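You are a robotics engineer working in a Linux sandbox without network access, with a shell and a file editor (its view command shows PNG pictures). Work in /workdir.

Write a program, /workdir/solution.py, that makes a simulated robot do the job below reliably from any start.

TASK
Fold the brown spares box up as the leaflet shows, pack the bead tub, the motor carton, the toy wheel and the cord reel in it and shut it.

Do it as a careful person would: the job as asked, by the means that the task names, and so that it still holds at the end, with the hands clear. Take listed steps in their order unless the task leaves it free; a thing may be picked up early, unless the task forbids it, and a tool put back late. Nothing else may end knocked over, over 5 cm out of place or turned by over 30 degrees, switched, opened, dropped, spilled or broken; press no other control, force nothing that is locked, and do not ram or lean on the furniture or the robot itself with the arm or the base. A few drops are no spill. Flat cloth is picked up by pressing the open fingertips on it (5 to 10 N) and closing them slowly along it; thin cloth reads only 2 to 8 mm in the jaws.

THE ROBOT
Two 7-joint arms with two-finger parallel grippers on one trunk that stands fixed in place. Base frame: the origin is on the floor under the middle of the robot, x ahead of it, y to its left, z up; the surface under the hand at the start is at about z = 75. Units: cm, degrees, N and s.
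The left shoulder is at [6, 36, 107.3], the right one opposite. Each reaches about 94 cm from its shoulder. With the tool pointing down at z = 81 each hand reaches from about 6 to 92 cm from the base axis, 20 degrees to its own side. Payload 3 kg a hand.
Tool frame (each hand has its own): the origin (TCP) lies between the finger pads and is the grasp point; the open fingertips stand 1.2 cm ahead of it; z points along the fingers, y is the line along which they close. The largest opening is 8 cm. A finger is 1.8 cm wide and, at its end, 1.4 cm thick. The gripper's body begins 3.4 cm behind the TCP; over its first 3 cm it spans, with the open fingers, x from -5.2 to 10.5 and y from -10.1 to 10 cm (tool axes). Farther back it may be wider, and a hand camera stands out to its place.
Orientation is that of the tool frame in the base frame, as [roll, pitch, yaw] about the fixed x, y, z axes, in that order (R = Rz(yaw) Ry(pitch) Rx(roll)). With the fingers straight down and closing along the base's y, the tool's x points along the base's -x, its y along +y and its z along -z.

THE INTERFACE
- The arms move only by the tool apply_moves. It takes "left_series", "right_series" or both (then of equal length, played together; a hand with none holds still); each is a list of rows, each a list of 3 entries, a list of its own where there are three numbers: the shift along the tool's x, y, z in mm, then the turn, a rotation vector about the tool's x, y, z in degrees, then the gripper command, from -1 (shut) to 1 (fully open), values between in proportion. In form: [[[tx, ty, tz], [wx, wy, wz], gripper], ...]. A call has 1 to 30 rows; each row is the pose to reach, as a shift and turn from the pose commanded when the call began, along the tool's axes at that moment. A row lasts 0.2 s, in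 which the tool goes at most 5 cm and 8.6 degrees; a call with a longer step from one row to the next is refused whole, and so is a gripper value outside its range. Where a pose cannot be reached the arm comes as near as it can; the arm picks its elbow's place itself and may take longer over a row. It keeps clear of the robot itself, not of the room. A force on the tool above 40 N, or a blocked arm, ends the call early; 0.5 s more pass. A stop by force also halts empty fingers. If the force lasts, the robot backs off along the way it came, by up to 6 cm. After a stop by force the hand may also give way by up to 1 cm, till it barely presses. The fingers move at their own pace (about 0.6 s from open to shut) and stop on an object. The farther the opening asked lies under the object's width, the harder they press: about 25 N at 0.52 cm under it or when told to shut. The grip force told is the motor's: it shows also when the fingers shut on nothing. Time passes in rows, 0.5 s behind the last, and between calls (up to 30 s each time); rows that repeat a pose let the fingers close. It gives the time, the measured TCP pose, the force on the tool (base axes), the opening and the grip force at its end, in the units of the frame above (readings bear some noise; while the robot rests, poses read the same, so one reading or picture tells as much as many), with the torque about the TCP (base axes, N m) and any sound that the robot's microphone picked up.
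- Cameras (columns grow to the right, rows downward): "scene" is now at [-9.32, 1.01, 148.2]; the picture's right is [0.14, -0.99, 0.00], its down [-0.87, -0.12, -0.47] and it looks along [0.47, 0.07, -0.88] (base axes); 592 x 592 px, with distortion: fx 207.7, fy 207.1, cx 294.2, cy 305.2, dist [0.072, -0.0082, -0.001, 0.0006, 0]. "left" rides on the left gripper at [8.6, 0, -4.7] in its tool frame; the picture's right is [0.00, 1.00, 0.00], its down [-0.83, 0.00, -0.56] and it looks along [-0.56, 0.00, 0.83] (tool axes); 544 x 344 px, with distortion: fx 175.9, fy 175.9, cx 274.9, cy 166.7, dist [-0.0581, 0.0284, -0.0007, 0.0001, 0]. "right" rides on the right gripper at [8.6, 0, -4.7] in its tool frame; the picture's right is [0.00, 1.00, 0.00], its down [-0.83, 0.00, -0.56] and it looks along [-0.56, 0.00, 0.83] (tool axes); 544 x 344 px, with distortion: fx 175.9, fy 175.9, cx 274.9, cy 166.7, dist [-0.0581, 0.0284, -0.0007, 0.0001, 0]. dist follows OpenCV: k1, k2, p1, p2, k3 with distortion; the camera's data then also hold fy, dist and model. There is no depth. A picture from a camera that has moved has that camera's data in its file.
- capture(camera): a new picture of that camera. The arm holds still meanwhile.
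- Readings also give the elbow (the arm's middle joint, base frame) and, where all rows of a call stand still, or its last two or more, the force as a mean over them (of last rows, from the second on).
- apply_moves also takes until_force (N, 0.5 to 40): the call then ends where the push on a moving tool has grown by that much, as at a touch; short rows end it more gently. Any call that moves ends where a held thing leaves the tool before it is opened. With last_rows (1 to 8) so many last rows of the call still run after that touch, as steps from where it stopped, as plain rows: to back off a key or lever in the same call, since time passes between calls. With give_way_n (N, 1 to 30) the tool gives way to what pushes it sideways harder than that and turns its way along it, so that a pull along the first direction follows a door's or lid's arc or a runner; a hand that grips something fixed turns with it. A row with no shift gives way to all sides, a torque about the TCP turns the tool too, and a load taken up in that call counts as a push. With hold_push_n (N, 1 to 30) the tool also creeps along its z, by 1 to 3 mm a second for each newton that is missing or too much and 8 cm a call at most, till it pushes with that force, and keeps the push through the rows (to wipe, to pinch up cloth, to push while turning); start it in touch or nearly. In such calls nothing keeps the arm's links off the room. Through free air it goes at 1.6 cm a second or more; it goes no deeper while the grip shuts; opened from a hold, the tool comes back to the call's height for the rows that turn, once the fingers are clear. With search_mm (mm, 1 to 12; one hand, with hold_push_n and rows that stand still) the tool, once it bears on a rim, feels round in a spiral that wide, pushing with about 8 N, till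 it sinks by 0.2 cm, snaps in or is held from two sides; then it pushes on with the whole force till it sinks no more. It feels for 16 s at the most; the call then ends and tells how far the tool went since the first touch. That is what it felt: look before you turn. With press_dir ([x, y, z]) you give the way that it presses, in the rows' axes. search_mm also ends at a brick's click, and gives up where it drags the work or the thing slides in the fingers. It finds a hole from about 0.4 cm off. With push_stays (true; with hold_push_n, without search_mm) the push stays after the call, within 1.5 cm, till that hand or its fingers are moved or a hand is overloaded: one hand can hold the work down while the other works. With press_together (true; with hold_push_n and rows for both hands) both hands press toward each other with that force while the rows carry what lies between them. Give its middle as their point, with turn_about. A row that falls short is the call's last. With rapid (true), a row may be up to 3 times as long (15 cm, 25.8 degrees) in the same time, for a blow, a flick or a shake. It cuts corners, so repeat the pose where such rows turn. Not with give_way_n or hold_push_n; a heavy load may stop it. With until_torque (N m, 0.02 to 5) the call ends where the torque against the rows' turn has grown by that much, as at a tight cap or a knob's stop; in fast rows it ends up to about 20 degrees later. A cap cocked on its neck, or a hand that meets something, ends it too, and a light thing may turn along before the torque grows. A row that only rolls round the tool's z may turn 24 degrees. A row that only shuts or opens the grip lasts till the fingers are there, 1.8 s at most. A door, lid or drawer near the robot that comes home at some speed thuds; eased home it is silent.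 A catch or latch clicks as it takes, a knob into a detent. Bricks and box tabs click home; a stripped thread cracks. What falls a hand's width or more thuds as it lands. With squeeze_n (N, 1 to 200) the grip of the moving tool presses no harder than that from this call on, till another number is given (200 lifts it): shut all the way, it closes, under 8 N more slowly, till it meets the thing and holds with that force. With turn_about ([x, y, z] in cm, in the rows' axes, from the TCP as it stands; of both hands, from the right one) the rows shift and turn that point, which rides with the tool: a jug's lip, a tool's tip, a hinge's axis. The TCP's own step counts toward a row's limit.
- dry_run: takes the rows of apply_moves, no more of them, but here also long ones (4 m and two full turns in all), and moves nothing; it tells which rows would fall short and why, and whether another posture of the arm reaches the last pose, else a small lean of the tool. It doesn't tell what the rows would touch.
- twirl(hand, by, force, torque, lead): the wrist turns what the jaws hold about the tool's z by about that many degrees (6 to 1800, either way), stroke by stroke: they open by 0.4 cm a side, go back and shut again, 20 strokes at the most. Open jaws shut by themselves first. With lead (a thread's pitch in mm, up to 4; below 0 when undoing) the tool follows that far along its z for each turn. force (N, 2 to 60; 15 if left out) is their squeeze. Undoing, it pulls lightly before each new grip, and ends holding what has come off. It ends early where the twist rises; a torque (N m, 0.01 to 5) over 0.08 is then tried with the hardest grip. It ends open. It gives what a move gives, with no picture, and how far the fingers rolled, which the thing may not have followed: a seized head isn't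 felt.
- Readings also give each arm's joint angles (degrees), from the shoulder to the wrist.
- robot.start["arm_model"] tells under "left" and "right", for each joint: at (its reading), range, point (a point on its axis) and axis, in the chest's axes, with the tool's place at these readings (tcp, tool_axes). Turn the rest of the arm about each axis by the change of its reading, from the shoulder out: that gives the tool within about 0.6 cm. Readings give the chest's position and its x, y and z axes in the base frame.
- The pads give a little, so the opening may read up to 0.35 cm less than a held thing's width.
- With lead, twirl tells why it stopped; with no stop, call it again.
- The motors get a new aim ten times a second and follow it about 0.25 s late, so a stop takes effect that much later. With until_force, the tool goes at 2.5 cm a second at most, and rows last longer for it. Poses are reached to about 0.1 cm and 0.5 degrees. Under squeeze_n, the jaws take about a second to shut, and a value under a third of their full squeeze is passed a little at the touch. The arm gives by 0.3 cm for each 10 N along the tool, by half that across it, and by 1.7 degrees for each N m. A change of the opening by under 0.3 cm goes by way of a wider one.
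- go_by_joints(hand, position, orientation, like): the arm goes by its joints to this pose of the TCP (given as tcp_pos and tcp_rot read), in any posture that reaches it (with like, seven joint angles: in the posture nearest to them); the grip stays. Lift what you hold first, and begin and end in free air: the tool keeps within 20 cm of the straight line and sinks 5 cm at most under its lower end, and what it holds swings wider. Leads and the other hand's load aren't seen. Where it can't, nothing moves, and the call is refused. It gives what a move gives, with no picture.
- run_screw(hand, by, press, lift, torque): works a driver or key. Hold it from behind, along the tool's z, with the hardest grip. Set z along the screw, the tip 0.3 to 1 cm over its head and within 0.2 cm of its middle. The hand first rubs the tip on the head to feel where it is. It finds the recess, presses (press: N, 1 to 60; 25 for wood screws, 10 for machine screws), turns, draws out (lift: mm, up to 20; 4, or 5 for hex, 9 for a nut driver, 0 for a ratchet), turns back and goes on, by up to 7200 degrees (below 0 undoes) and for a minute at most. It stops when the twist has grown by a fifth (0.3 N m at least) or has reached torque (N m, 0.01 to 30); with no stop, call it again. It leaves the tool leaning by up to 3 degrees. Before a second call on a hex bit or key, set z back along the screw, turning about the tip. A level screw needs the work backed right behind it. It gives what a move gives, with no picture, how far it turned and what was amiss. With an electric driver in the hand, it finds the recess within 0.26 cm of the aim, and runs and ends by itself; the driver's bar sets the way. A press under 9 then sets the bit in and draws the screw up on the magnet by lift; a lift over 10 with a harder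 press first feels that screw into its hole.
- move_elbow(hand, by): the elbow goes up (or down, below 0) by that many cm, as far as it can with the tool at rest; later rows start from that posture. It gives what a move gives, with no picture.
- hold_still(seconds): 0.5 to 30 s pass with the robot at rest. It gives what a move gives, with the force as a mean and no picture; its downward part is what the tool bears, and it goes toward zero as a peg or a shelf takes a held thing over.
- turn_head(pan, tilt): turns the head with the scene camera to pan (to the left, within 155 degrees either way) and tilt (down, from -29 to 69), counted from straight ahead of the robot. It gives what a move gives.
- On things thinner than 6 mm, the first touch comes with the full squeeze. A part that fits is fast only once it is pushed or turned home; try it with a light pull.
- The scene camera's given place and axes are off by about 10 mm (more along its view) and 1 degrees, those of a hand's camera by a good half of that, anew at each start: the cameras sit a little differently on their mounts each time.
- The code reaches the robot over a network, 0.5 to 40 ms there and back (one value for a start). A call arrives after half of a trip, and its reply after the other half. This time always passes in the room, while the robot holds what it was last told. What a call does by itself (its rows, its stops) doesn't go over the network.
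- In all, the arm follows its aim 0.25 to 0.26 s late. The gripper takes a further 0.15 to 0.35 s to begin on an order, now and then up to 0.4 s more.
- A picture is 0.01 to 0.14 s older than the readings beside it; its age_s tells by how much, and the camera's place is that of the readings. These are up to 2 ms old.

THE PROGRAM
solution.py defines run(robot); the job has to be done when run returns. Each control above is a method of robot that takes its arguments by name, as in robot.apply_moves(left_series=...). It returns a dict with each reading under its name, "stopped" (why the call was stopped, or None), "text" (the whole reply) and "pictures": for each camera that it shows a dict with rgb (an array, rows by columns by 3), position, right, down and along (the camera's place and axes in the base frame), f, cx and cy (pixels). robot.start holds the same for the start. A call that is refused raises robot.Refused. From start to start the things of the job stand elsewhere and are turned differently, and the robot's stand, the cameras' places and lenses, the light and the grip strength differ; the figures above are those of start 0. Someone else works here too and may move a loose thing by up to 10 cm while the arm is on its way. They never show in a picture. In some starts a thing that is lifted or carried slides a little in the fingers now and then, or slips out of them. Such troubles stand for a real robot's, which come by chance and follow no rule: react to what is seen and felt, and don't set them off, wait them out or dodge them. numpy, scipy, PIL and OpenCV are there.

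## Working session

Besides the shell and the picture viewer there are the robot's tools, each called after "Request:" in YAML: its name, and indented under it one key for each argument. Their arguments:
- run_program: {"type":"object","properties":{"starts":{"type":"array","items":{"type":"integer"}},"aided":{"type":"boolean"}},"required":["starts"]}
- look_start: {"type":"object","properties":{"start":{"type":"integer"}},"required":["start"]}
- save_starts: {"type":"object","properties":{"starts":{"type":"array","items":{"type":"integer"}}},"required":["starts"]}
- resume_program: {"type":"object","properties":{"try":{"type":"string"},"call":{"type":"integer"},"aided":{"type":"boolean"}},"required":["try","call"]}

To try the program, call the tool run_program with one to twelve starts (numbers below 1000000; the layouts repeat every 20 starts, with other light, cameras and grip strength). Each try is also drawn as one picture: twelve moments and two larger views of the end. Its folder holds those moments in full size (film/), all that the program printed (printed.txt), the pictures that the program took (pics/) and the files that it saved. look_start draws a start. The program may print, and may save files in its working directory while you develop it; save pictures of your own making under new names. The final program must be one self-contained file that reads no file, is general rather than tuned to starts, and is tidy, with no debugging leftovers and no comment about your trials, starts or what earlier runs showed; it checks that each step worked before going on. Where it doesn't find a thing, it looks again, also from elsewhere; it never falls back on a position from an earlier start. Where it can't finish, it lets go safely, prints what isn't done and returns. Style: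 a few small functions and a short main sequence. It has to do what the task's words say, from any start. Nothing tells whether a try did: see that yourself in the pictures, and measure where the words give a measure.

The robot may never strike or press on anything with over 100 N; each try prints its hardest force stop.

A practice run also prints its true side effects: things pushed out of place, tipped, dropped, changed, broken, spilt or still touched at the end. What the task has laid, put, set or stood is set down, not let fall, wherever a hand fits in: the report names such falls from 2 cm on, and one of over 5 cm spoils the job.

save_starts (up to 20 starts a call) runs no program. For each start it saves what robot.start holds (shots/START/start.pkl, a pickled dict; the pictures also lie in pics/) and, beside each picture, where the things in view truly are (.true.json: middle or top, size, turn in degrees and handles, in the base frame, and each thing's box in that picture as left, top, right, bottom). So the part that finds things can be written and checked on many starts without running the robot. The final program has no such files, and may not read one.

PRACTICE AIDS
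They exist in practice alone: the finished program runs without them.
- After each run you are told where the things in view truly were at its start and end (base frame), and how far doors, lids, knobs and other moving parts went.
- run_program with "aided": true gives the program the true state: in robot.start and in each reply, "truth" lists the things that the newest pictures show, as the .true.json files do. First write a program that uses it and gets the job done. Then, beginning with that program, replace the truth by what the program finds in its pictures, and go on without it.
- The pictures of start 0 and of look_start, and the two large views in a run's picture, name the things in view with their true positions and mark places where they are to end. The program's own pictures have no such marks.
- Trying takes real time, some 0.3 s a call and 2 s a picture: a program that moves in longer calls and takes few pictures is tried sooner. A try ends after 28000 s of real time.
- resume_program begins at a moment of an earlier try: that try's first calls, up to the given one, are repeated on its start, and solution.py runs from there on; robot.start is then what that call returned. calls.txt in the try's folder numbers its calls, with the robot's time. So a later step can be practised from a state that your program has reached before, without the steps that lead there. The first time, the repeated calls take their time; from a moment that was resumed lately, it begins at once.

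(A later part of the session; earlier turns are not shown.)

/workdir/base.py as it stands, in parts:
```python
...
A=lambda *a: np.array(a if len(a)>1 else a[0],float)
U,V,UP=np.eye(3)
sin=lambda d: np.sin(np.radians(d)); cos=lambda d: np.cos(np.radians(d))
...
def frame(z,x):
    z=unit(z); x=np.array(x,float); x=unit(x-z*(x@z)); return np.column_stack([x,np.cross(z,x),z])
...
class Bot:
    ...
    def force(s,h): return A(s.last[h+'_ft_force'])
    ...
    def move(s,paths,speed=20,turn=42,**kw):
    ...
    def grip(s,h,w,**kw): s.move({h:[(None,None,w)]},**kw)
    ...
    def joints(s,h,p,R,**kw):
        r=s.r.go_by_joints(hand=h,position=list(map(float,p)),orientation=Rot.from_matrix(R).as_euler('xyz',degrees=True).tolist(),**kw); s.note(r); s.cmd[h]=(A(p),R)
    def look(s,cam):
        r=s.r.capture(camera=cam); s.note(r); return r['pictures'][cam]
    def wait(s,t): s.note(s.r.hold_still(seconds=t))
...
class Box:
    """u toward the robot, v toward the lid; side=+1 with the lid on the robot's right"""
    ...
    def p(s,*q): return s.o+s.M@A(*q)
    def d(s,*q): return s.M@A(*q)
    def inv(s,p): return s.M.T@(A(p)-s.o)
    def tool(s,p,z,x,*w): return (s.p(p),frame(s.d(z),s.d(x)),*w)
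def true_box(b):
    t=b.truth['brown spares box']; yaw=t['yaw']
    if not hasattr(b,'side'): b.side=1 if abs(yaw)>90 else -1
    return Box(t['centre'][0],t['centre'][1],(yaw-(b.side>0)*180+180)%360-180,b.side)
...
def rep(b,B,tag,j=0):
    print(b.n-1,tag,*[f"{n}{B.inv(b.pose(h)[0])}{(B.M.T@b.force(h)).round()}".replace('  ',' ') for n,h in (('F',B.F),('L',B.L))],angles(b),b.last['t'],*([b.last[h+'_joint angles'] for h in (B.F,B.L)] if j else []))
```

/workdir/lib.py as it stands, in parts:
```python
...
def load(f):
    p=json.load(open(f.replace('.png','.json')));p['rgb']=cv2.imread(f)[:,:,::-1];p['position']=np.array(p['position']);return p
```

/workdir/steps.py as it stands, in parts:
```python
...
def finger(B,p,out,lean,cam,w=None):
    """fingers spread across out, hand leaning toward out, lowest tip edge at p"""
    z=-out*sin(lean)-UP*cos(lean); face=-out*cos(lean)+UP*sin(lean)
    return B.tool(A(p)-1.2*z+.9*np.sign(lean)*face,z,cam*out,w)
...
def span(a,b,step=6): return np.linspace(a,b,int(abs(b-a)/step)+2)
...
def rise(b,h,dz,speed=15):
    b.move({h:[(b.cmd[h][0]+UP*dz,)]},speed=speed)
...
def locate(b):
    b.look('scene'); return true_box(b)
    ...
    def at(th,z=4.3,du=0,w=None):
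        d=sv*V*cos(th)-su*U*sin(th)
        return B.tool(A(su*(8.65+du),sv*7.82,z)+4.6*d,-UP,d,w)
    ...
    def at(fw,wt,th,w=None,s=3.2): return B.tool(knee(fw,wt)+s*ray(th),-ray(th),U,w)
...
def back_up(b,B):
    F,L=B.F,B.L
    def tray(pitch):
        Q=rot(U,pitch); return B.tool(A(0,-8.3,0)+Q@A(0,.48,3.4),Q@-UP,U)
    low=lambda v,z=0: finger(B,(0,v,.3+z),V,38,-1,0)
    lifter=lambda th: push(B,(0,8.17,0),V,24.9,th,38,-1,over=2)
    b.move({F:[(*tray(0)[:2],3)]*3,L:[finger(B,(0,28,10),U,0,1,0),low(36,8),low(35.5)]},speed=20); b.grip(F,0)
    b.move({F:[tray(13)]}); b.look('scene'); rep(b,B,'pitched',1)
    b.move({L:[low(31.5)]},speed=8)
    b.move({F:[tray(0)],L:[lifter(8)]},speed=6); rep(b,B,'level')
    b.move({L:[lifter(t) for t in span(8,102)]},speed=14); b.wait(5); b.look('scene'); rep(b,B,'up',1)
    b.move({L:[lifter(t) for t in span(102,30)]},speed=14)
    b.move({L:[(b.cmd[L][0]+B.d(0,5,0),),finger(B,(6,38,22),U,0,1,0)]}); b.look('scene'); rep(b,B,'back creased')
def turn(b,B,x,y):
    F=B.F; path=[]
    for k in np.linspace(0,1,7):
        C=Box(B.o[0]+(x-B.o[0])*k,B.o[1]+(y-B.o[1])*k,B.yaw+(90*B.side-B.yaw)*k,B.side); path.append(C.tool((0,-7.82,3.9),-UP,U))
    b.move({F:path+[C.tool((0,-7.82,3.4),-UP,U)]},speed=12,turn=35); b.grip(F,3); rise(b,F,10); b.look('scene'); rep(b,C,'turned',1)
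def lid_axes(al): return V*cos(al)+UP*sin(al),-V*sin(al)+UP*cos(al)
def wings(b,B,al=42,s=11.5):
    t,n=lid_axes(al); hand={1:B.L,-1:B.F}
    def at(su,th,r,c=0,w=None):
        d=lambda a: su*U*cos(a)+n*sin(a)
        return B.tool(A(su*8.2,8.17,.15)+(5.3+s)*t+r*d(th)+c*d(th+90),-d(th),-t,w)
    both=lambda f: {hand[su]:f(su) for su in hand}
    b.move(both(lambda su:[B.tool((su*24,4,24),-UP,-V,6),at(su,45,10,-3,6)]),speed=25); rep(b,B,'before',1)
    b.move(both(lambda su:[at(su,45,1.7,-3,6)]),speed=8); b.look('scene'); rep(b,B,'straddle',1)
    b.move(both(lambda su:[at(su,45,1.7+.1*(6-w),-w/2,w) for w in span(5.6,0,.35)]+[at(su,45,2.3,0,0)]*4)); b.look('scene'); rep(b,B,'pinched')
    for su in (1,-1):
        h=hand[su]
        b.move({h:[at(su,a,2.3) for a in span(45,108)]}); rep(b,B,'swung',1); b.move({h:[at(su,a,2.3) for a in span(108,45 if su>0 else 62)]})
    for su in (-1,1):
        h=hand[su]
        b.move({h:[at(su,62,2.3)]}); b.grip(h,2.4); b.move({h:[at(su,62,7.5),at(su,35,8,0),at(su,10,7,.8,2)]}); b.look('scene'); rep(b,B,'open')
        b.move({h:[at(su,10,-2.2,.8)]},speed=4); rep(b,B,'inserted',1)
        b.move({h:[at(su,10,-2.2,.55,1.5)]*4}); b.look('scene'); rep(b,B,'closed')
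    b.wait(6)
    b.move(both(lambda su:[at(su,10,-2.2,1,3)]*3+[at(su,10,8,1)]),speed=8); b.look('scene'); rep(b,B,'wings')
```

View /workdir/runs/046_start19/film.png

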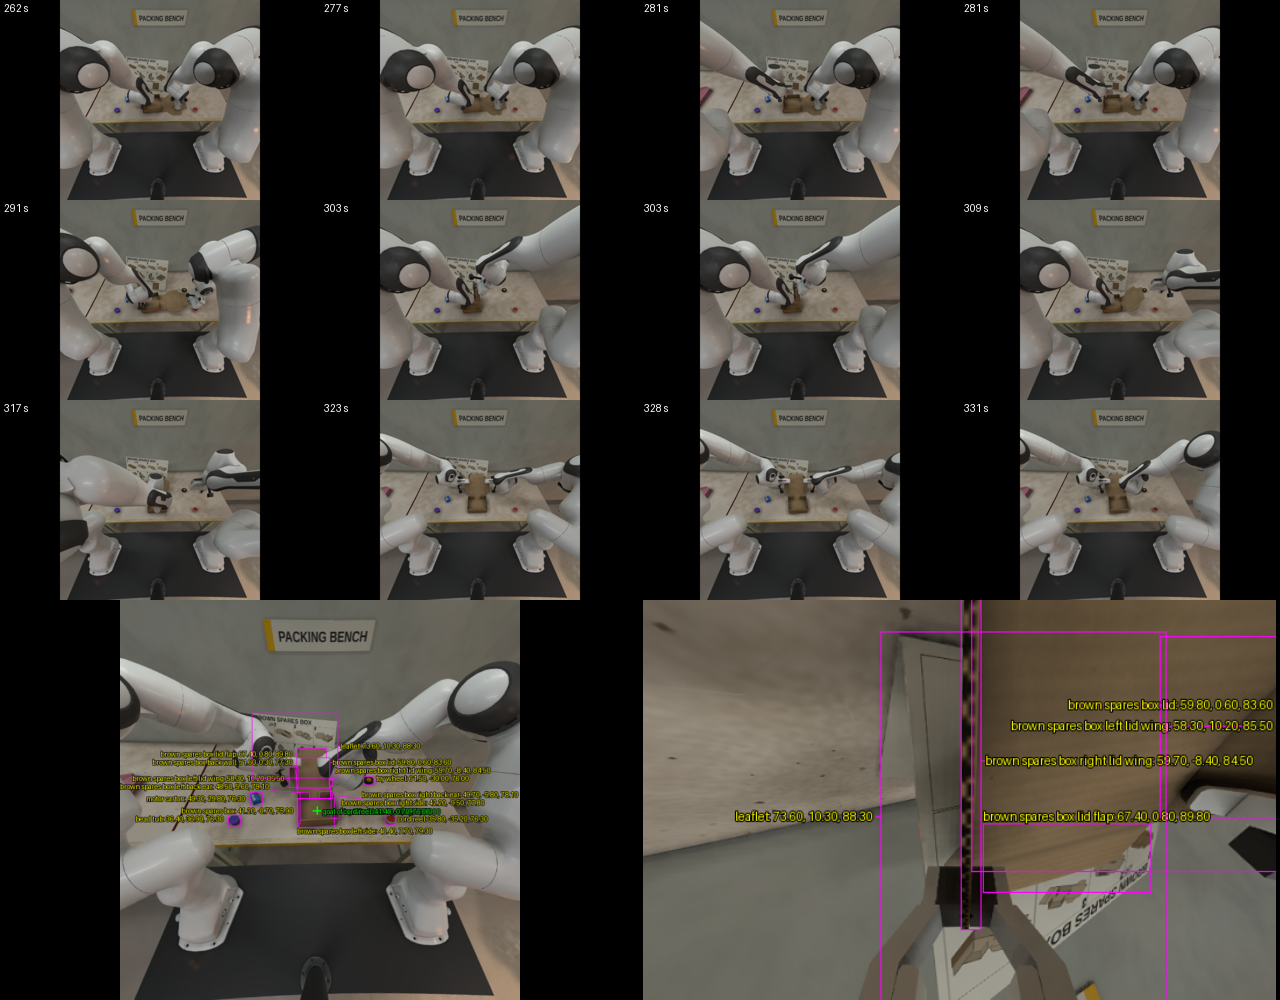

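```bash
cd /workdir; python - <<'E'
import pickle
s=pickle.load(open('shots/19/start.pkl','rb'))
for h in('left','right'):
    m=s['arm_model'][h]
    print(h,m if not isinstance(m,dict) else '')
    if isinstance(m,dict):
        for k,v in m.items(): print(k,v)
print([k for k in s]); print(s['chest position'])
E
head -c 600 geo.py
```

```text
left 
at [3.43, -0.9, 0.54, 124.67, 0.01, 56.22, 3.99]
range [[-164.0, 164.0], [-99.0, 99.0], [-164.0, 164.0], [6.0, 174.0], [-164.0, 164.0], [-33.0, 179.0], [-209.0, 119.0]]
point [[6.0, 36.0, 0.0], [6.0, 36.0, 0.0], [5.51, 36.03, 31.6], [13.74, 35.46, 31.73], [50.15, 32.93, 17.24], [50.15, 32.93, 17.24], [58.93, 32.32, 6.54]]
axis [[0.0, 0.0, -1.0], [0.0599, 0.9982, 0.0], [0.0156, -0.0009, -0.9999], [0.0693, 0.9976, 0.0001], [-0.8293, 0.0575, 0.5559], [0.0692, 0.9976, 0.0], [-0.0001, 0.0, 1.0]]
slides [False, False, False, False, False, False, False]
tcp [58.94, 32.32, -3.46]
tool_axes [[-1.0, -0.0004, -0.0001], [-0.0004, 1.0, 0.0], [0.0001, 0.0, -1.0]]
right 
at [6.69, -1.7, 5.04, 125.82, 0.17, 55.88, 11.61]
range [[-164.0, 164.0], [-99.0, 99.0], [-164.0, 164.0], [6.0, 174.0], [-164.0, 164.0], [-33.0, 179.0], [-209.0, 119.0]]
point [[6.0, -36.0, 0.0], [6.0, -36.0, 0.0], [5.07, -36.11, 31.59], [13.14, -34.43, 31.83], [48.81, -27.07, 17.12], [48.81, -27.07, 17.12], [57.43, -25.3, 6.42]]
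axis [[0.0, 0.0, 1.0], [-0.1165, 0.9932, 0.0], [-0.0295, -0.0035, 0.9996], [-0.2032, 0.9791, -0.0026], [0.8109, 0.1668, -0.5609], [-0.2016, 0.9795, -0.0001], [-0.0001, -0.0001, -1.0]]
slides [False, False, False, False, False, False, False]
tcp [57.43, -25.3, -3.58]
tool_axes [[-1.0, -0.0004, 0.0001], [-0.0004, 1.0, -0.0001], [-0.0001, -0.0001, -1.0]]
['stopped', 'text', 't', 'left_tcp_pos', 'left_tcp_rot', 'left_ft_force', 'left_wrist_torque', 'left_width', 'left_gripper_force', 'left_joint angles', 'left_elbow', 'right_tcp_pos', 'right_tcp_rot', 'right_ft_force', 'right_wrist_torque', 'right_width', 'right_gripper_force', 'right_joint angles', 'right_elbow', 'chest position', 'chest axes', 'head pan, tilt', 'pictures', 'arm_model']
[0.02, -0.02, 107.28]
import json,glob,numpy as np,collections
acc=collections.defaultdict(list)
poses={}
for s in range(20):
    T={}
    for c in ['scene','left','right']:
        for t in json.load(open(f'/workdir/shots/{s}/pics/000_{c}.true.json'))['things']: T[t['name']]=t
    b=T['brown spares box']
    cs=[np.array(T['brown spares box '+n]['centre']) for n in ['inner wall','wall top','front wall'] if 'brown spares box '+n in T]+[np.array(b['centre'])]
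    ce=[np.array(T['brown spares box '+n]['centre']) for n in ['lid flap','lid','back wall'] if 'brown spares box '+n in T]+[np.array(b['centre'])]
    d=ce[0]
```

```bash
cd /workdir; python - <<'E'
s=open('steps.py').read()
s=s.replace("""    b.move(both(lambda su:[B.tool((su*24,4,24),-UP,-V,6),at(su,45,10,-3,6)]),speed=25); rep(b,B,'before',1)
""","""    b.move(both(lambda su:[(B.p(su*24,4,28),)]),speed=25)
    for su,h in hand.items(): b.joints(h,*B.tool((su*24,8,28),-UP,-V),like=[0,0,0,130,0,50,0])
    rep(b,B,'home',1)
    b.move(both(lambda su:[at(su,45,10,-3,6)]),speed=25); rep(b,B,'before',1)
""").replace(",2.3",",1.9").replace("al=42","al=40").replace("1.7+.1*(6-w)","1.7")
open('steps.py','w').write(s)
E
cat > m.py <<'E'
def main(robot):
    b=Bot(robot); b.allow=1; b.side=1; B=locate(b); F,L=B.F,B.L
    wings(b,B)
E
cat base.py steps.py m.py > solution.py
```

```text
(no output)
```

Request:
resume_program:
  try: "046_start19"
  call: 152
  aided: true

```text
start 19: the program ran to its end; ended at 380 s after 30 calls; force stops 0; side effects: spares lid is still touched; spares left dust is still touched; picture: runs/047_start19/film.png
truly, at the start (base frame, cm): brown spares box middle [43.0, 5.1, 75.1], turned 178.0 degrees; bead tub middle [36.4, 36.9, 76.3], turned -175.0 degrees; brown spares box inside top [43.0, 4.9, 75.3], turned 178.0 degrees; motor carton middle [49.3, 29.8, 76.3], turned 25.0 degrees; toy wheel middle [61.5, -30.0, 76.0], turned -68.0 degrees; cord reel middle [35.8, -35.2, 76.3], turned -31.0 degrees; brown spares box left lid wing middle [52.6, -16.7, 75.1], turned to 0.0 degrees (shut 90.0, open 0.0); brown spares box lid flap middle [42.1, -25.9, 75.1], turned to 0.0 degrees (shut 90.0, open 0.0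); leaflet middle [73.6, 10.3, 88.3], turned -100.0 degrees; brown spares box left front ear middle [54.5, 15.5, 75.1], turned to -0.0 degrees (shut 90.0, open 0.0); brown spares box lid middle [42.4, -16.1, 75.1], turned to 0.0 degrees (shut 90.0, open 0.0); brown spares box inner wall middle [43.4, 21.8, 75.1], turned to -0.0 degrees (shut 90.0, open 0.0); brown spares box left back ear middle [54.0, -6.0, 75.1], turned to 0.0 degrees (shut 90.0, open 0.0); brown spares box wall top middle [43.3, 18.9, 75.1], turned to -0.0 degrees (shut 90.0, open 0.0); brown spares box front wall middle [43.3, 15.9, 75.1], turned to -0.0 degrees (shut 90.0, open 0.0); brown spares box back wall middle [42.7, -5.8, 75.1], turned to -0.0 degrees (shut 90.0, open 0.0)
truly, at the end (base frame, cm): brown spares box middle [39.9, 12.6, 75.2], turned -94.0 degrees; bead tub middle [36.4, 36.9, 76.3], turned -175.0 degrees; brown spares box inside top [40.1, 12.6, 75.3], turned -94.0 degrees; motor carton middle [49.3, 29.8, 76.3], turned 25.0 degrees; toy wheel middle [61.5, -30.0, 76.0], turned -68.0 degrees; cord reel middle [35.8, -35.2, 76.3], turned -31.0 degrees; brown spares box left lid wing middle [58.0, 17.8, 84.5], turned to 144.6 degrees (shut 90.0, open 0.0); brown spares box lid flap middle [65.3, 10.7, 89.9], turned to 1.1 degrees (shut 90.0, open 0.0); brown spares box lid middle [58.0, 11.3, 83.4], turned to 5.0 degrees (shut 90.0, open 0.0); brown spares box right lid wing middle [56.6, 1.7, 84.7], turned to 44.4 degrees (shut 90.0, open 0.0); brown spares box back wall middle [50.2, 11.8, 76.7], turned to 36.5 degrees (shut 90.0, open 0.0); leaflet middle [76.4, 8.3, 88.3], turned -101.0 degrees; brown spares box left back ear middle [48.3, 17.8, 77.9], turned to 87.8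 degrees (shut 90.0, open 0.0); brown spares box right back ear middle [47.4, 6.2, 77.9], turned to 87.5 degrees (shut 90.0, open 0.0); brown spares box left side middle [40.6, 21.3, 77.8], turned to 88.8 degrees (shut 90.0, open 0.0); brown spares box right side middle [39.3, 3.9, 77.8], turned to 88.8 degrees (shut 90.0, open 0.0)
truly, parts that move: brown spares box left lid wing turns from 90 (shut) to 0 (open) degrees: 0 at the start, 0 to 167.4 on the way, 144.6 at the end; brown spares box lid flap turns from 90 (shut) to 0 (open) degrees: 0 at the start, 0 to 2.7 on the way, 1.1 at the end; brown spares box left front ear turns from 90 (shut) to 0 (open) degrees: -0 at the start, -0 to -0 on the way, -0 at the end; brown spares box lid turns from 90 (shut) to 0 (open) degrees: 0 at the start, -1.2 to 18.5 on the way, 5 at the end; brown spares box inner wall turns from 90 (shut) to 0 (open) degrees: -0 at the start, -0 to 100.9 on the way, 100.8 at the end; brown spares box left back ear turns from 90 (shut) to 0 (open) degrees: 0 at the start, 0 to 88.7 on the way, 87.8 at the end; brown spares box wall top turns from 90 (shut) to 0 (open) degrees: -0 at the start, -0 to 80.9 on the way, 78.2 at the end; brown spares box front wall turns from 90 (shut) to 0 (open) degrees: -0 at the start, -0 to 90.1 on the way, 89.6 at the end
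, 11.7, 139.2, 3.5, 53.7, 12.6] [2.1, -13.2, 12.8, 139.3, 3.7, 53.6, 12.4]
5 before F[-17.4 17.8 14.7][-0. 0. 0.] L[17.5 17.9 14.7][0. 0. 0.] BW=38 FL=1 LBE=88 LID=2 LS=89 LW=1 RBE=88 RS=89 box[42.0,0.0,75.1],-90,0 330.0 [9.8, 15.6, 3.6, 133.1, 111.8, 38.3, -105.5] [8.6, 15.7, 4.7, 132.9, 111.4, 38.1, -105.5]
7 straddle F[-11.4 21.6 10.3][ 1. -0. 0.] L[11.6 21.6 10.3][ 0. -1. 0.] BW=38 FL=1 LBE=88 LID=2 LS=89 LW=1 RBE=88 RS=89 box[42.0,0.0,75.1],-90,0 331.7 [13.8, 28.2, 5.4, 120.6, 117.9, 34.6, -108.4] [12.7, 28.2, 6.3, 120.7, 117.5, 34.4, -108.7]
9 pinched F[-9.8 20.2 12. ][-5. 0. -0.] L[ 9.8 20.3 11.9][ 7. -0. -1.] BW=38 FL=1 LBE=88 LID=2 LS=89 LW=45 RBE=88 RS=89 RW=28 box[41.8,0.3,75.3],-90,1 336.7
10 swung F[-9.7 20.1 12. ][-3. -0. 0.] L[ 7.6 19.9 12.4][ 4. -1. 0.] BW=35 FL=1 LBE=88 LID=5 LS=89 LW=42 RBE=88 RS=89 RW=97 box[41.7,0.0,75.4],-88,2 341.4 [15.3, 25.1, 6.5, 122.5, 119.9, 32.4, -108.0] [102.9, 72.9, -69.0, 119.6, 59.1, 23.6, 14.0]
12 swung F[-7.8 19.9 12.3][-5. -1. 2.] L[ 9.7 20.1 12. ][ 4. -0. -1.] BW=37 FL=1 LBE=88 LID=3 LS=89 LW=106 RBE=88 RS=89 RW=47 box[41.8,-0.1,75.3],-89,1 349.0 [102.7, 72.7, -69.0, 119.6, 59.2, 23.9, 13.8] [74.1, 39.7, -55.3, 126.8, 129.1, 57.1, -90.6]
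17 open F[-14.9 19.7 12.5][2. 0. 1.] L[ 9.6 20.1 12. ][-0. 0. 0.] BW=37 FL=1 LBE=88 LID=2 LS=89 LW=53 RBE=88 RS=89 RW=45 box[41.8,0.1,75.1],-89,0 356.1
18 inserted F[-7.5 21.1 11.2][-25.  1.  3.] L[11. 20.2 12. ][24. -1. 1.] BW=33 FL=1 LBE=88 LID=17 LS=89 LW=118 RBE=88 RS=89 RW=42 box[41.9,-0.2,77.7],-95,13 359.1 [49.5, 48.2, -42.0, 115.6, 121.9, 95.4, -95.6] [73.9, 39.3, -56.0, 127.4, 127.8, 56.0, -89.4]
20 closed F[-7.5 21.2 10.9][-25.  2.  1.] L[11. 20.2 12. ][25. -1. 2.] BW=31 FL=1 LBE=88 LID=18 LS=89 LW=120 RBE=88 RS=89 RW=41 box[41.8,-0.4,77.8],-94,14 361.1
24 open F[-5.9 20.9 11. ][ 1. -0. 1.] L[14.9 19.8 12.5][ 0. 0. -0.] BW=35 FL=1 LBE=88 LID=5 LS=89 LW=67 RBE=88 RS=89 RW=45 box[41.2,-3.6,75.1],-94,0 365.6
25 inserted F[-6.9 21.1 10.9][-16. -0.  0.] L[ 6.9 21. 11.2][17. 1. 0.] BW=32 FL=1 LBE=88 LID=9 LS=89 LW=167 RBE=88 RS=89 RW=45 box[40.7,1.8,75.7],-88,3 368.6 [48.8, 48.9, -40.8, 114.7, 122.5, 96.3, -95.5] [50.5, 49.3, -42.7, 115.2, 122.9, 96.8, -94.8]
27 closed F[-6.9 21.1 11. ][-17.  0.  1.] L[ 6.9 21.1 11. ][16. 1. 0.] BW=32 FL=1 LBE=88 LID=8 LS=89 LW=167 RBE=88 RS=89 RW=45 box[40.7,1.8,75.6],-88,2 370.0
30 wings F[-15.9 19.5 12.8][-1. 0. 0.] L[15.9 19.5 12.8][0. 0. 1.] BW=36 FL=1 LBE=88 LID=5 LS=89 LW=145 RBE=88 RS=89 RW=44 box[39.9,12.6,75.2],-94,0 379.6
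```

```bash
cd /workdir; python - <<'E'
import json
E=[30.9,42.7,25.6,34.9,40.4,35.8,37.1,43.3,34.7,41.3,33.0,36.6,28.7,43.6,36.5,34.5,43.4,32.8,44.1,24.9]
for s in range(20):
    T={}
    for c in ['scene','left','right']:
        for t in json.load(open(f'shots/{s}/pics/000_{c}.true.json'))['things']: T[t['name']]=t
    l=T.get('leaflet'); print(s,E[s],l and (l['centre'][:2],l['yaw'],round(l['centre'][0]-9.7-E[s],1)),end=' | ')
s=open('steps.py').read()
s=s[:s.index("def wings(")]+'''def flap(b,B,al=28):
    F,L=B.F,B.L
    def at(th,r,c=0,w=None,al=al):
        t,n=lid_axes(al); d=lambda a: t*cos(a)+n*sin(a)
        return B.tool(A(0,8.17,.15)+20.55*t+r*d(th)+c*d(th+90),-d(th),U,w)
    b.move({L:[at(45,13,-3,6),at(45,1.7,-3,6)]},speed=12); rep(b,B,'straddle',1)
    b.move({L:[at(45,1.7,-w/2,w) for w in span(5.6,0,.35)]+[at(45,1.9,0,0)]*4}); rep(b,B,'pinched')
    b.move({L:[at(a,1.9,al=np.interp(a,(45,112),(al,18))) for a in span(45,112)]}); b.look('scene'); rep(b,B,'swung',1)
    b.move({L:[at(a,1.9,al=np.interp(a,(60,112),(38,18))) for a in span(112,60)]}); b.grip(L,3); b.move({L:[at(60,10,al=38)]}); rep(b,B,'flap')
def wings(b,B,s=10.5):
    hand={1:B.L,-1:B.F}
    def at(su,th,r,c=0,w=None,al=40):
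        t,n=lid_axes(al); d=lambda a: su*U*cos(a)+n*sin(a)
        return B.tool(A(su*8.2,8.17,.15)+(5.3+s)*t+r*d(th)+c*d(th+90),-d(th),-t,w)
    jaw=lambda su,r,c,w: at(su,5,r+1.2,c-w/2,w,55)
    both=lambda f: {hand[su]:f(su) for su in hand}
    b.move(both(lambda su:[(B.p(su*24,4,28),)]),speed=25)
    for su,h in hand.items(): b.joints(h,*B.tool((su*24,8,28),-UP,-V),like=[0,0,0,130,0,50,0])
    b.move(both(lambda su:[at(su,45,10,-3,6)]),speed=25)
    b.move(both(lambda su:[at(su,45,1.5,-3,6)]),speed=8)
    b.move(both(lambda su:[at(su,45,1.5,-w/2,w) for w in span(5.6,0,.35)]+[at(su,45,1.5,0,0)]*4)); b.look('scene'); rep(b,B,'pinched')
    for su in (1,-1):
        h=hand[su]
        b.move({h:[at(su,a,1.6) for a in span(45,112)]}); rep(b,B,'swung',1); b.move({h:[at(su,a,1.6) for a in span(112,55)]})
    b.move(both(lambda su:[at(su,55,1.6,al=a) for a in (45,50,55)]),speed=8); rep(b,B,'raised')
    for su in (-1,1):
        h=hand[su]
        b.grip(h,3.4); b.move({h:[at(su,55,7.5,al=55),at(su,30,8,al=55),jaw(su,5,.4,3.4)]}); b.look('scene'); rep(b,B,'open')
        b.move({h:[jaw(su,2.4,.4,3.4),jaw(su,1.5,1.2,3.4),jaw(su,.2,2.1,3.4)]},speed=4); rep(b,B,'pushed')
        b.move({h:[jaw(su,-4.2,2.2,3.4)]},speed=4); rep(b,B,'inserted',1)
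        b.move({h:[jaw(su,-4.2,1.7,1.9)]*4}); b.look('scene'); rep(b,B,'closed')
    b.wait(6)
    b.move(both(lambda su:[jaw(su,-4.2,5.8,7)]*4+[jaw(su,3,5.8,7)]),speed=6); b.look('scene'); rep(b,B,'wings')
'''
s=s.replace("""    b.move({L:[(b.cmd[L][0]+B.d(0,5,0),),finger(B,(6,38,22),U,0,1,0)]})""","""    b.move({L:[(b.cmd[L][0]+B.d(0,4,3),),finger(B,(0,34,26),U,0,1,6)]})""")
open('steps.py','w').write(s)
E
cat > m.py <<'E'
def main(robot):
    b=Bot(robot); b.allow=1; B=locate(b); F,L=B.F,B.L
    b.grip(F,3,squeeze_n=200); rise(b,L,4)
    back_up(b,B); B=true_box(b)
    flap(b,B)
    turn(b,B,35,0); B=true_box(b)
    wings(b,B)
E
cat base.py steps.py m.py > solution.py
```

```text
0 30.9 None | 1 42.7 None | 2 25.6 ([74.2, 9.6], -92.0, 38.9) | 3 34.9 ([87.5, -3.0], -90.0, 42.9) | 4 40.4 None | 5 35.8 None | 6 37.1 None | 7 43.3 None | 8 34.7 None | 9 41.3 None | 10 33.0 None | 11 36.6 None | 12 28.7 ([79.8, -4.1], -86.0, 41.4) | 13 43.6 None | 14 36.5 None | 15 34.5 None | 16 43.4 None | 17 32.8 ([77.3, 9.5], -87.0, 34.8) | 18 44.1 None | 19 24.9 ([73.6, 10.3], -100.0, 39.0) | 
```

Request:
resume_program:
  try: "045_start19"
  call: 133
  aided: true

```text
start 19: the program ran to its end; ended at 362 s after 39 calls; force stops 0; side effects: none; picture: runs/048_start19/film.png
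truly, at the start (base frame, cm): brown spares box middle [43.0, 5.1, 75.1], turned 178.0 degrees; bead tub middle [36.4, 36.9, 76.3], turned -175.0 degrees; brown spares box inside top [43.0, 4.9, 75.3], turned 178.0 degrees; motor carton middle [49.3, 29.8, 76.3], turned 25.0 degrees; toy wheel middle [61.5, -30.0, 76.0], turned -68.0 degrees; cord reel middle [35.8, -35.2, 76.3], turned -31.0 degrees; brown spares box left lid wing middle [52.6, -16.7, 75.1], turned to 0.0 degrees (shut 90.0, open 0.0); brown spares box lid flap middle [42.1, -25.9, 75.1], turned to 0.0 degrees (shut 90.0, open 0.0); leaflet middle [73.6, 10.3, 88.3], turned -100.0 degrees; brown spares box left front ear middle [54.5, 15.5, 75.1], turned to -0.0 degrees (shut 90.0, open 0.0); brown spares box lid middle [42.4, -16.1, 75.1], turned to 0.0 degrees (shut 90.0, open 0.0); brown spares box inner wall middle [43.4, 21.8, 75.1], turned to -0.0 degrees (shut 90.0, open 0.0); brown spares box left back ear middle [54.0, -6.0, 75.1], turned to 0.0 degrees (shut 90.0, open 0.0); brown spares box wall top middle [43.3, 18.9, 75.1], turned to -0.0 degrees (shut 90.0, open 0.0); brown spares box front wall middle [43.3, 15.9, 75.1], turned to -0.0 degrees (shut 90.0, open 0.0); brown spares box back wall middle [42.7, -5.8, 75.1], turned to -0.0 degrees (shut 90.0, open 0.0)
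truly, at the end (base frame, cm): brown spares box middle [33.7, -1.9, 75.1], turned -92.0 degrees; bead tub middle [36.4, 36.9, 76.3], turned -175.0 degrees; brown spares box inside top [33.8, -1.9, 75.3], turned -92.0 degrees; motor carton middle [49.3, 29.8, 76.3], turned 25.0 degrees; toy wheel middle [61.5, -30.0, 76.0], turned -68.0 degrees; brown spares box left lid wing middle [54.3, 7.8, 80.4], turned to 1.0 degrees (shut 90.0, open 0.0); brown spares box right lid wing middle [53.8, -12.7, 80.4], turned to 0.8 degrees (shut 90.0, open 0.0); brown spares box lid middle [53.8, -2.4, 80.2], turned to -0.1 degrees (shut 90.0, open 0.0); brown spares box lid flap middle [61.5, -2.7, 85.3], turned to 47.3 degrees (shut 90.0, open 0.0); brown spares box right back ear middle [41.4, -7.9, 77.9], turned to 88.1 degrees (shut 90.0, open 0.0); brown spares box left back ear middle [41.7, 3.7, 77.9], turned to 88.4 degrees (shut 90.0, open 0.0); brown spares box back wall middle [44.3, -2.2, 76.2], turned to 23.1 degrees (shut 90.0, open 0.0); leaflet middle [73.6, 10.3, 88.3], turned -99.0 degrees; brown spares box left side middle [33.9, 6.8, 77.8], turned to 88.8 degrees (shut 90.0, open 0.0); brown spares box right side middle [33.4, -10.6, 77.8], turned to 88.8 degrees (shut 90.0, open 0.0); brown spares box right front ear middle [25.7, -7.4, 77.9], turned to 89.6 degrees (shut 90.0, open 0.0)
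truly, parts that move: brown spares box left lid wing turns from 90 (shut) to 0 (open) degrees: 0 at the start, 0 to 1.1 on the way, 1 at the end; brown spares box lid flap turns from 90 (shut) to 0 (open) degrees: 0 at the start, 0 to 99 on the way, 47.3 at the end; brown spares box left front ear turns from 90 (shut) to 0 (open) degrees: -0 at the start, -0 to -0 on the way, -0 at the end; brown spares box lid turns from 90 (shut) to 0 (open) degrees: 0 at the start, -1.2 to 14.5 on the way, -0.1 at the end; brown spares box inner wall turns from 90 (shut) to 0 (open) degrees: -0 at the start, -0 to 101.9 on the way, 101.9 at the end; brown spares box left back ear turns from 90 (shut) to 0 (open) degrees: 0 at the start, 0 to 88.7 on the way, 88.4 at the end; brown spares box wall top turns from 90 (shut) to 0 (open) degrees: -0 at the start, -0 to 80.9 on the way, 77.1 at the end; brown spares box front wall turns from 90 (shut) to 0 (open) degrees: -0 at the start, -0 to 90 on the way, 89.6 at the end
1 2.3][ 1. 1. -0.] FW=90 IW=100 LID=4 LS=89 LW=1 RFE=90 RS=89 WT=80 box[42.8,5.2,75.2],-177,0 293.2
12 up F[-0. -7.8 3.4][-0. -0. -0.] L[-0.  5. 22.9][ 1. -0. 1.] FL=3 FW=90 IW=100 LID=14 LS=89 LW=1 RFE=90 RS=89 WT=80 box[42.8,5.1,75.2],-177,1 302.7 [55.8, 19.7, -18.3, 148.1, 26.2, 14.3, 16.3] [77.0, -3.1, -36.1, 141.6, 62.1, 31.2, 75.7]
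15 back creased F[-0. -7.8 3.4][-0. -0. 0.] L[ 0. 34. 27.1][ 1. -1. -0.] BW=38 FL=1 FW=90 IW=101 LBE=89 LS=89 RBE=88 RFE=90 RS=89 WT=80 box[42.8,5.1,75.2],-177,0 309.4
16 straddle F[ 0.1 -7.9 3.4][-1. -2. 0.] L[-0.1 29.8 10.6][-0. 2. 2.] FL=99 FW=90 IW=101 LID=3 LS=89 LW=1 RFE=90 RS=89 WT=79 box[42.8,5.2,75.2],-176,0 311.6 [56.0, 19.6, -18.5, 148.2, 25.9, 14.3, 16.5] [107.6, -14.3, -98.3, 157.6, 9.5, 18.8, -3.2]
17 pinched F[ 0.1 -7.9 3.4][-1. -1. 0.] L[-0.1 27. 11.6][1. 2. 0.] FL=97 FW=90 IW=101 LID=1 LS=89 LW=1 RFE=90 RS=89 WT=79 box[42.8,5.2,75.2],-177,0 316.5
19 swung F[ 0.1 -7.9 3.4][1. 0. 4.] L[-0. 26.5 7.9][ 1. -1. 0.] FL=47 FW=90 IW=101 LS=89 LW=1 RFE=90 RS=89 WT=79 box[42.8,5.1,75.2],-177,0 319.7 [56.0, 19.7, -18.4, 148.1, 26.0, 14.3, 16.5] [152.7, -33.1, -119.7, 136.3, -64.4, 76.2, 77.7]
22 flap F[ 0.1 -7.9 3.4][ 0. -0. 1.] L[ 0.1 23. 22.6][-1. 0. 1.] FL=47 FW=90 IW=102 LBE=89 LS=89 RBE=88 RFE=90 RS=89 WT=79 box[42.8,5.1,75.2],-177,0 324.5
26 turned F[ 0.1 -7.7 13.4][-1. -1. -0.] L[17.8 9. 22.6][-1. -1. 0.] BW=26 FW=90 IW=102 LBE=88 LS=89 RBE=88 RFE=90 RS=89 WT=77 box[35.1,-0.1,75.1],-90,0 331.8 [153.5, 24.9, -88.2, 149.9, 43.6, 37.9, 118.7] [100.6, -35.6, -70.5, 143.7, -45.8, 64.1, 58.6]
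33 pinched F[-9.2 19.6 11.1][-1. -0. -0.] L[ 9.3 19.6 11.1][ 0. 0. -0.] BW=23 FL=47 LBE=88 LS=89 RBE=88 RS=89 box[33.7,-1.9,75.1],-92,0 351.3
34 swung F[-9.3 19.6 11.1][0. 1. 0.] L[ 7.6 19.3 11.5][ 0. -1. -0.] BW=23 FL=47 LBE=88 LS=89 RBE=88 RS=89 box[33.7,-1.9,75.1],-92,0 355.6 [72.0, 26.0, -46.8, 137.2, 132.2, 49.3, -103.0] [116.8, 76.4, -71.0, 129.5, 58.0, 28.1, 21.7]
  off by left 0.73 27.4 [86.7, 37.7, -46.8, 120.3, 147.7, -1.7, -95.9] 
left hand would fall short: row 1 (row 1: the arm would meet the other arm; short by 0.7 cm and 28.0 degrees; another posture of the arm reaches the last pose)
37 swung F[-8.3 19.2 11.5][ 1. -0. 0.] L[ 9.1 19.4 11.3][ 1. -0. 0.] BW=23 FL=47 LBE=88 LS=89 RBE=88 RS=89 box[33.7,-1.9,75.1],-92,0 360.8 [86.7, 37.7, -46.8, 120.3, 147.7, -1.7, -95.9] [102.2, 50.1, -70.6, 139.1, 139.8, 52.7, -81.9]
  off by left 0.84 29.9 [86.7, 37.9, -46.7, 120.0, 147.5, -2.1, -95.8] 
every row is in reach
aborted
```

```bash
cd /workdir; python - <<'E'
s=open('steps.py').read()
s=s.replace("def flap(b,B,al=28):","""def home(b,h,p,cam):
    b.move({h:[(p,)]},speed=25); b.joints(h,p,frame(-UP,cam),like=[0,0,0,130,0,50,0])
def flap(b,B,al=35):""")
s=s.replace("""    b.move({L:[at(45,13,-3,6),at(45,1.7,-3,6)]},speed=12); rep(b,B,'straddle',1)
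    b.move({L:[at(45,1.7,-w/2,w) for w in span(5.6,0,.35)]+[at(45,1.9,0,0)]*4}); rep(b,B,'pinched')
    b.move({L:[at(a,1.9,al=np.interp(a,(45,112),(al,18))) for a in span(45,112)]}); b.look('scene'); rep(b,B,'swung',1)
    b.move({L:[at(a,1.9,al=np.interp(a,(60,112),(38,18))) for a in span(112,60)]}); b.grip(L,3); b.move({L:[at(60,10,al=38)]}); rep(b,B,'flap')""",
"""    home(b,L,B.p(0,28,30),B.d(U))
    b.move({L:[at(45,5,-3.6,8,56),at(45,1.3,-3.6,8,52)]}); b.move({L:[at(45,1.3,-3.6,8,a) for a in span(52,al)]},speed=8); rep(b,B,'straddle',1)
    b.move({L:[at(45,1.5,-w/2,w) for w in span(7.2,0,.5)]+[at(45,1.6,0,0)]*4}); rep(b,B,'pinched')
    b.move({L:[at(a,1.6) for a in span(45,110)]}); b.look('scene'); rep(b,B,'swung',1)
    b.move({L:[at(a,1.6,al=38) for a in span(110,58)]}); b.grip(L,3); b.move({L:[at(58,10,al=38)]}); rep(b,B,'flap'); home(b,L,B.p(0,34,30),B.d(U))""")
s=s.replace("""    b.move(both(lambda su:[(B.p(su*24,4,28),)]),speed=25)
    for su,h in hand.items(): b.joints(h,*B.tool((su*24,8,28),-UP,-V),like=[0,0,0,130,0,50,0])
    b.move(both(lambda su:[at(su,45,10,-3,6)]),speed=25)
    b.move(both(lambda su:[at(su,45,1.5,-3,6)]),speed=8)
    b.move(both(lambda su:[at(su,45,1.5,-w/2,w) for w in span(5.6,0,.35)]""","""    for su,h in hand.items(): home(b,h,B.p(su*24,8,28),B.d(-V))
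    b.move(both(lambda su:[at(su,45,6,-3.6,8,56),at(su,45,1.3,-3.6,8,56)]),speed=25)
    b.move(both(lambda su:[at(su,45,1.3,-3.6,8,a) for a in span(56,35)]),speed=8)
    b.move(both(lambda su:[at(su,45,1.5,-w/2,w) for w in span(7.2,0,.5)]""").replace("w=None,al=40)","w=None,al=35)").replace("span(112,55)","span(112,45)").replace("at(su,55,1.6,al=a) for a in (45,50,55)","at(su,50,1.6,al=a) for a in (40,45,50,55)")
open('steps.py','w').write(s)
E
cat base.py steps.py m.py > solution.py
```

```text
(no output)
```

Request:
resume_program:
  try: "045_start19"
  call: 133
  aided: true

```text
start 19: the program ran to its end; ended at 403 s after 61 calls; force stops 0; side effects: none; picture: runs/049_start19/film.png
truly, at the start (base frame, cm): brown spares box middle [43.0, 5.1, 75.1], turned 178.0 degrees; bead tub middle [36.4, 36.9, 76.3], turned -175.0 degrees; brown spares box inside top [43.0, 4.9, 75.3], turned 178.0 degrees; motor carton middle [49.3, 29.8, 76.3], turned 25.0 degrees; toy wheel middle [61.5, -30.0, 76.0], turned -68.0 degrees; cord reel middle [35.8, -35.2, 76.3], turned -31.0 degrees; brown spares box left lid wing middle [52.6, -16.7, 75.1], turned to 0.0 degrees (shut 90.0, open 0.0); brown spares box lid flap middle [42.1, -25.9, 75.1], turned to 0.0 degrees (shut 90.0, open 0.0); leaflet middle [73.6, 10.3, 88.3], turned -100.0 degrees; brown spares box left front ear middle [54.5, 15.5, 75.1], turned to -0.0 degrees (shut 90.0, open 0.0); brown spares box lid middle [42.4, -16.1, 75.1], turned to 0.0 degrees (shut 90.0, open 0.0); brown spares box inner wall middle [43.4, 21.8, 75.1], turned to -0.0 degrees (shut 90.0, open 0.0); brown spares box left back ear middle [54.0, -6.0, 75.1], turned to 0.0 degrees (shut 90.0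, open 0.0); brown spares box wall top middle [43.3, 18.9, 75.1], turned to -0.0 degrees (shut 90.0, open 0.0); brown spares box front wall middle [43.3, 15.9, 75.1], turned to -0.0 degrees (shut 90.0, open 0.0); brown spares box back wall middle [42.7, -5.8, 75.1], turned to -0.0 degrees (shut 90.0, open 0.0)
truly, at the end (base frame, cm): brown spares box middle [31.0, 7.5, 75.1], turned -119.0 degrees; bead tub middle [36.4, 36.9, 76.3], turned -175.0 degrees; brown spares box inside top [31.2, 7.4, 75.3], turned -119.0 degrees; motor carton middle [49.3, 29.8, 76.3], turned 25.0 degrees; toy wheel middle [61.5, -30.0, 76.0], turned -68.0 degrees; cord reel middle [35.8, -35.2, 76.3], turned -31.0 degrees; brown spares box left lid wing middle [50.1, 7.2, 85.3], turned to 70.0 degrees (shut 90.0, open 0.0); brown spares box lid flap middle [51.5, -3.7, 91.0], turned to 54.6 degrees (shut 90.0, open 0.0); brown spares box right lid wing middle [41.5, -9.6, 84.7], turned to 32.8 degrees (shut 90.0, open 0.0); brown spares box lid middle [46.7, -1.1, 83.7], turned to 2.0 degrees (shut 90.0, open 0.0); brown spares box left back ear middle [40.8, 8.8, 77.9], turned to 87.9 degrees (shut 90.0, open 0.0); brown spares box back wall middle [40.0, 2.6, 76.9], turned to 39.9 degrees (shut 90.0, open 0.0); brown spares box left side middle [35.2, 15.1, 77.8], turned to 88.7 degrees (shut 90.0, open 0.0); brown spares box right back ear middle [35.2, -1.4, 77.9], turned to 87.3 degrees (shut 90.0, open 0.0); leaflet middle [73.6, 10.3, 88.3], turned -100.0 degrees; brown spares box wall top middle [24.2, 11.3, 80.5], turned to 77.3 degrees (shut 90.0, open 0.0)
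truly, parts that move: brown spares box left lid wing turns from 90 (shut) to 0 (open) degrees: 0 at the start, 0 to 115.4 on the way, 70 at the end; brown spares box lid flap turns from 90 (shut) to 0 (open) degrees: 0 at the start, 0 to 109 on the way, 54.6 at the end; brown spares box left front ear turns from 90 (shut) to 0 (open) degrees: -0 at the start, -0 to -0 on the way, -0 at the end; brown spares box lid turns from 90 (shut) to 0 (open) degrees: 0 at the start, -1.2 to 14.1 on the way, 2 at the end; brown spares box inner wall turns from 90 (shut) to 0 (open) degrees: -0 at the start, -0 to 101.9 on the way, 101.7 at the end; brown spares box left back ear turns from 90 (shut) to 0 (open) degrees: 0 at the start, 0 to 88.7 on the way, 87.9 at the end; brown spares box wall top turns from 90 (shut) to 0 (open) degrees: -0 at the start, -0 to 80.9 on the way, 77.3 at the end; brown spares box front wall turns from 90 (shut) to 0 (open) degrees: -0 at the start, -0 to 90.1 on the way, 89.6 at the end
5.9, -26.2, 4.5, 148.5, 2.3, 57.6, 5.7]
39 pinched F[-9.5 20.5 10.1][-6. 1. 0.] L[ 9.5 20.5 10.1][ 6. -0. 1.] BW=32 FL=55 LBE=88 LID=2 LS=89 LW=37 RBE=88 RS=89 RW=48 box[35.0,-0.4,75.5],-88,2 357.3
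40 swung F[-9.2 20.5 10.2][3. 0. 0.] L[ 7.5 20.2 10.5][-3. -1. 0.] BW=32 FL=55 LBE=88 LID=3 LS=89 LW=37 RBE=88 RS=89 RW=111 box[35.0,-0.6,75.7],-88,3 362.4 [6.5, 22.2, 18.1, 130.9, 123.7, 30.6, -111.3] [112.4, 72.7, -69.9, 126.8, 55.0, 29.9, 19.7]
42 swung F[-7.9 20.2 10.6][-6. -1. 3.] L[ 9.6 20.5 10.2][ 6. 2. -2.] BW=32 FL=55 LBE=88 LID=2 LS=89 LW=105 RBE=88 RS=89 RW=50 box[34.9,-0.5,75.4],-88,2 370.6 [111.8, 71.2, -69.5, 127.1, 53.9, 29.0, 20.0] [84.5, 38.8, -60.5, 136.4, 130.4, 59.0, -87.9]
44 raised F[-9.5 16.3 13.8][-5. 1. -0.] L[ 9.4 16.3 13.8][ 4. 1. -1.] BW=50 FL=55 LBE=88 LID=4 LS=89 LW=49 RBE=88 RS=89 RW=53 box[34.9,-0.4,75.2],-88,0 375.1
47 open F[-14.5 17.9 12.7][ 0. 0. -0.] L[ 9.2 16.2 13.8][-0. -1. -0.] BW=51 FL=55 LBE=88 LID=3 LS=89 LW=49 RBE=88 RFE=90 RS=89 RW=51 box[35.1,0.1,75.2],-89,0 378.6
48 pushed F[-9.8 16.8 13.5][-5. 0. -0.] L[ 9.4 16.2 13.8][ 4. 0. -1.] BW=51 FL=55 LBE=88 LID=3 LS=89 LW=92 RBE=88 RFE=90 RS=89 RW=54 box[34.7,-0.5,75.4],-87,2 380.7
49 inserted F[-5.2 17.1 13.2][-2. -0. 1.] L[ 9.3 16.2 13.8][ 2. -0. -0.] BW=46 FL=55 LBE=88 LID=6 LS=89 LW=97 RBE=88 RS=89 RW=48 WT=77 box[34.9,0.5,75.4],-92,2 382.5 [63.3, 42.0, -48.4, 133.6, 125.1, 105.2, -116.8] [104.1, 34.3, -71.1, 147.5, 154.2, 54.1, -112.9]
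51 closed F[-5.3 17. 13.3][-1. 4. 0.] L[ 9.2 16.1 13.9][ 1. -5. 4.] BW=47 FL=55 LBE=88 LID=6 LS=89 LW=99 RBE=88 RS=89 RW=47 WT=77 box[34.9,0.7,75.4],-92,2 383.8
54 open F[-5.1 16.8 13.5][ 0. -0. 2.] L[14.4 17.9 12.7][0. 0. 0.] BW=45 FL=55 LBE=88 LID=10 LS=89 LW=113 RBE=87 RS=89 RW=20 box[33.4,3.7,76.8],-107,11 388.3
55 pushed F[-5.1 16.9 13.5][ 1. -0. 2.] L[ 9.5 16.9 13.4][ 0. -0. 0.] BW=45 FL=55 LBE=88 LID=10 LS=89 LW=113 RBE=87 RS=89 RW=20 box[33.4,3.7,76.8],-107,11 390.5
56 inserted F[-5.3 16.8 13.5][-3. 0. 1.] L[ 5.2 17. 13.3][ 4. -0. 1.] BW=45 FL=55 LBE=88 LID=11 LS=89 LW=114 RBE=87 RS=89 RW=56 box[33.3,4.0,76.9],-108,12 392.2 [63.5, 41.3, -48.6, 134.0, 124.3, 104.8, -116.5] [64.7, 43.6, -50.2, 133.6, 125.6, 107.2, -115.8]
58 closed F[-5.2 16.9 13.5][-1. 1. 1.] L[ 5.1 16.8 13.4][ 0. 0. -0.] BW=45 FL=55 LBE=88 LID=11 LS=89 LW=115 RBE=87 RS=89 RW=56 box[33.2,4.2,76.9],-109,12 393.5
61 wings F[-12.1 15.  14.6][1. 0. 0.] L[12.2 15.1 14.6][0. 0. 0.] BW=40 FL=55 LBE=88 LID=2 LS=89 LW=70 RBE=87 RW=33 WT=77 box[31.0,7.5,75.1],-119,0 403.0
```

```bash
cd /workdir; cat > m.py <<'E'
def main(robot):
    b=Bot(robot); b.allow=1; b.side=1; B=Box(35.1,-.1,90,1); F,L=B.F,B.L; s=10.5; su=-1; b.w[L]=0
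    def at(su,th,r,c=0,w=None,al=35):
        t,n=lid_axes(al); d=lambda a: su*U*cos(a)+n*sin(a)
        return B.tool(A(su*8.2,8.17,.15)+(5.3+s)*t+r*d(th)+c*d(th+90),-d(th),-t,w)
    jaw=lambda su,r,c,w: at(su,5,r+1.2,c-w/2,w,55)
    t,n=lid_axes(55)
    for r,c in ((2.4,.4),(1.5,1.2),(.2,2.1),(-1,2.1),(-2,2.1),(-3,2.1)):
        b.move({F:[jaw(su,r,c,3.4)]},speed=3); b.look(F)
        w=b.truth['left lid wing']; p=B.inv(w['pivot']); ax=B.M.T@A(w['axis']); p=p+ax*((A(0,8.17,.15)+15.8*t-p)@t)/(ax@t)-A(-8.2,8.17,.15)-15.8*t
        print(r,c,'hinge',round(-p[0],2),round(p@n,2),w['now'],b.last[F+'_width'],(B.M.T@b.force(F)).round())
E
cat base.py steps.py m.py > solution.py
```

```text
(no output)
```

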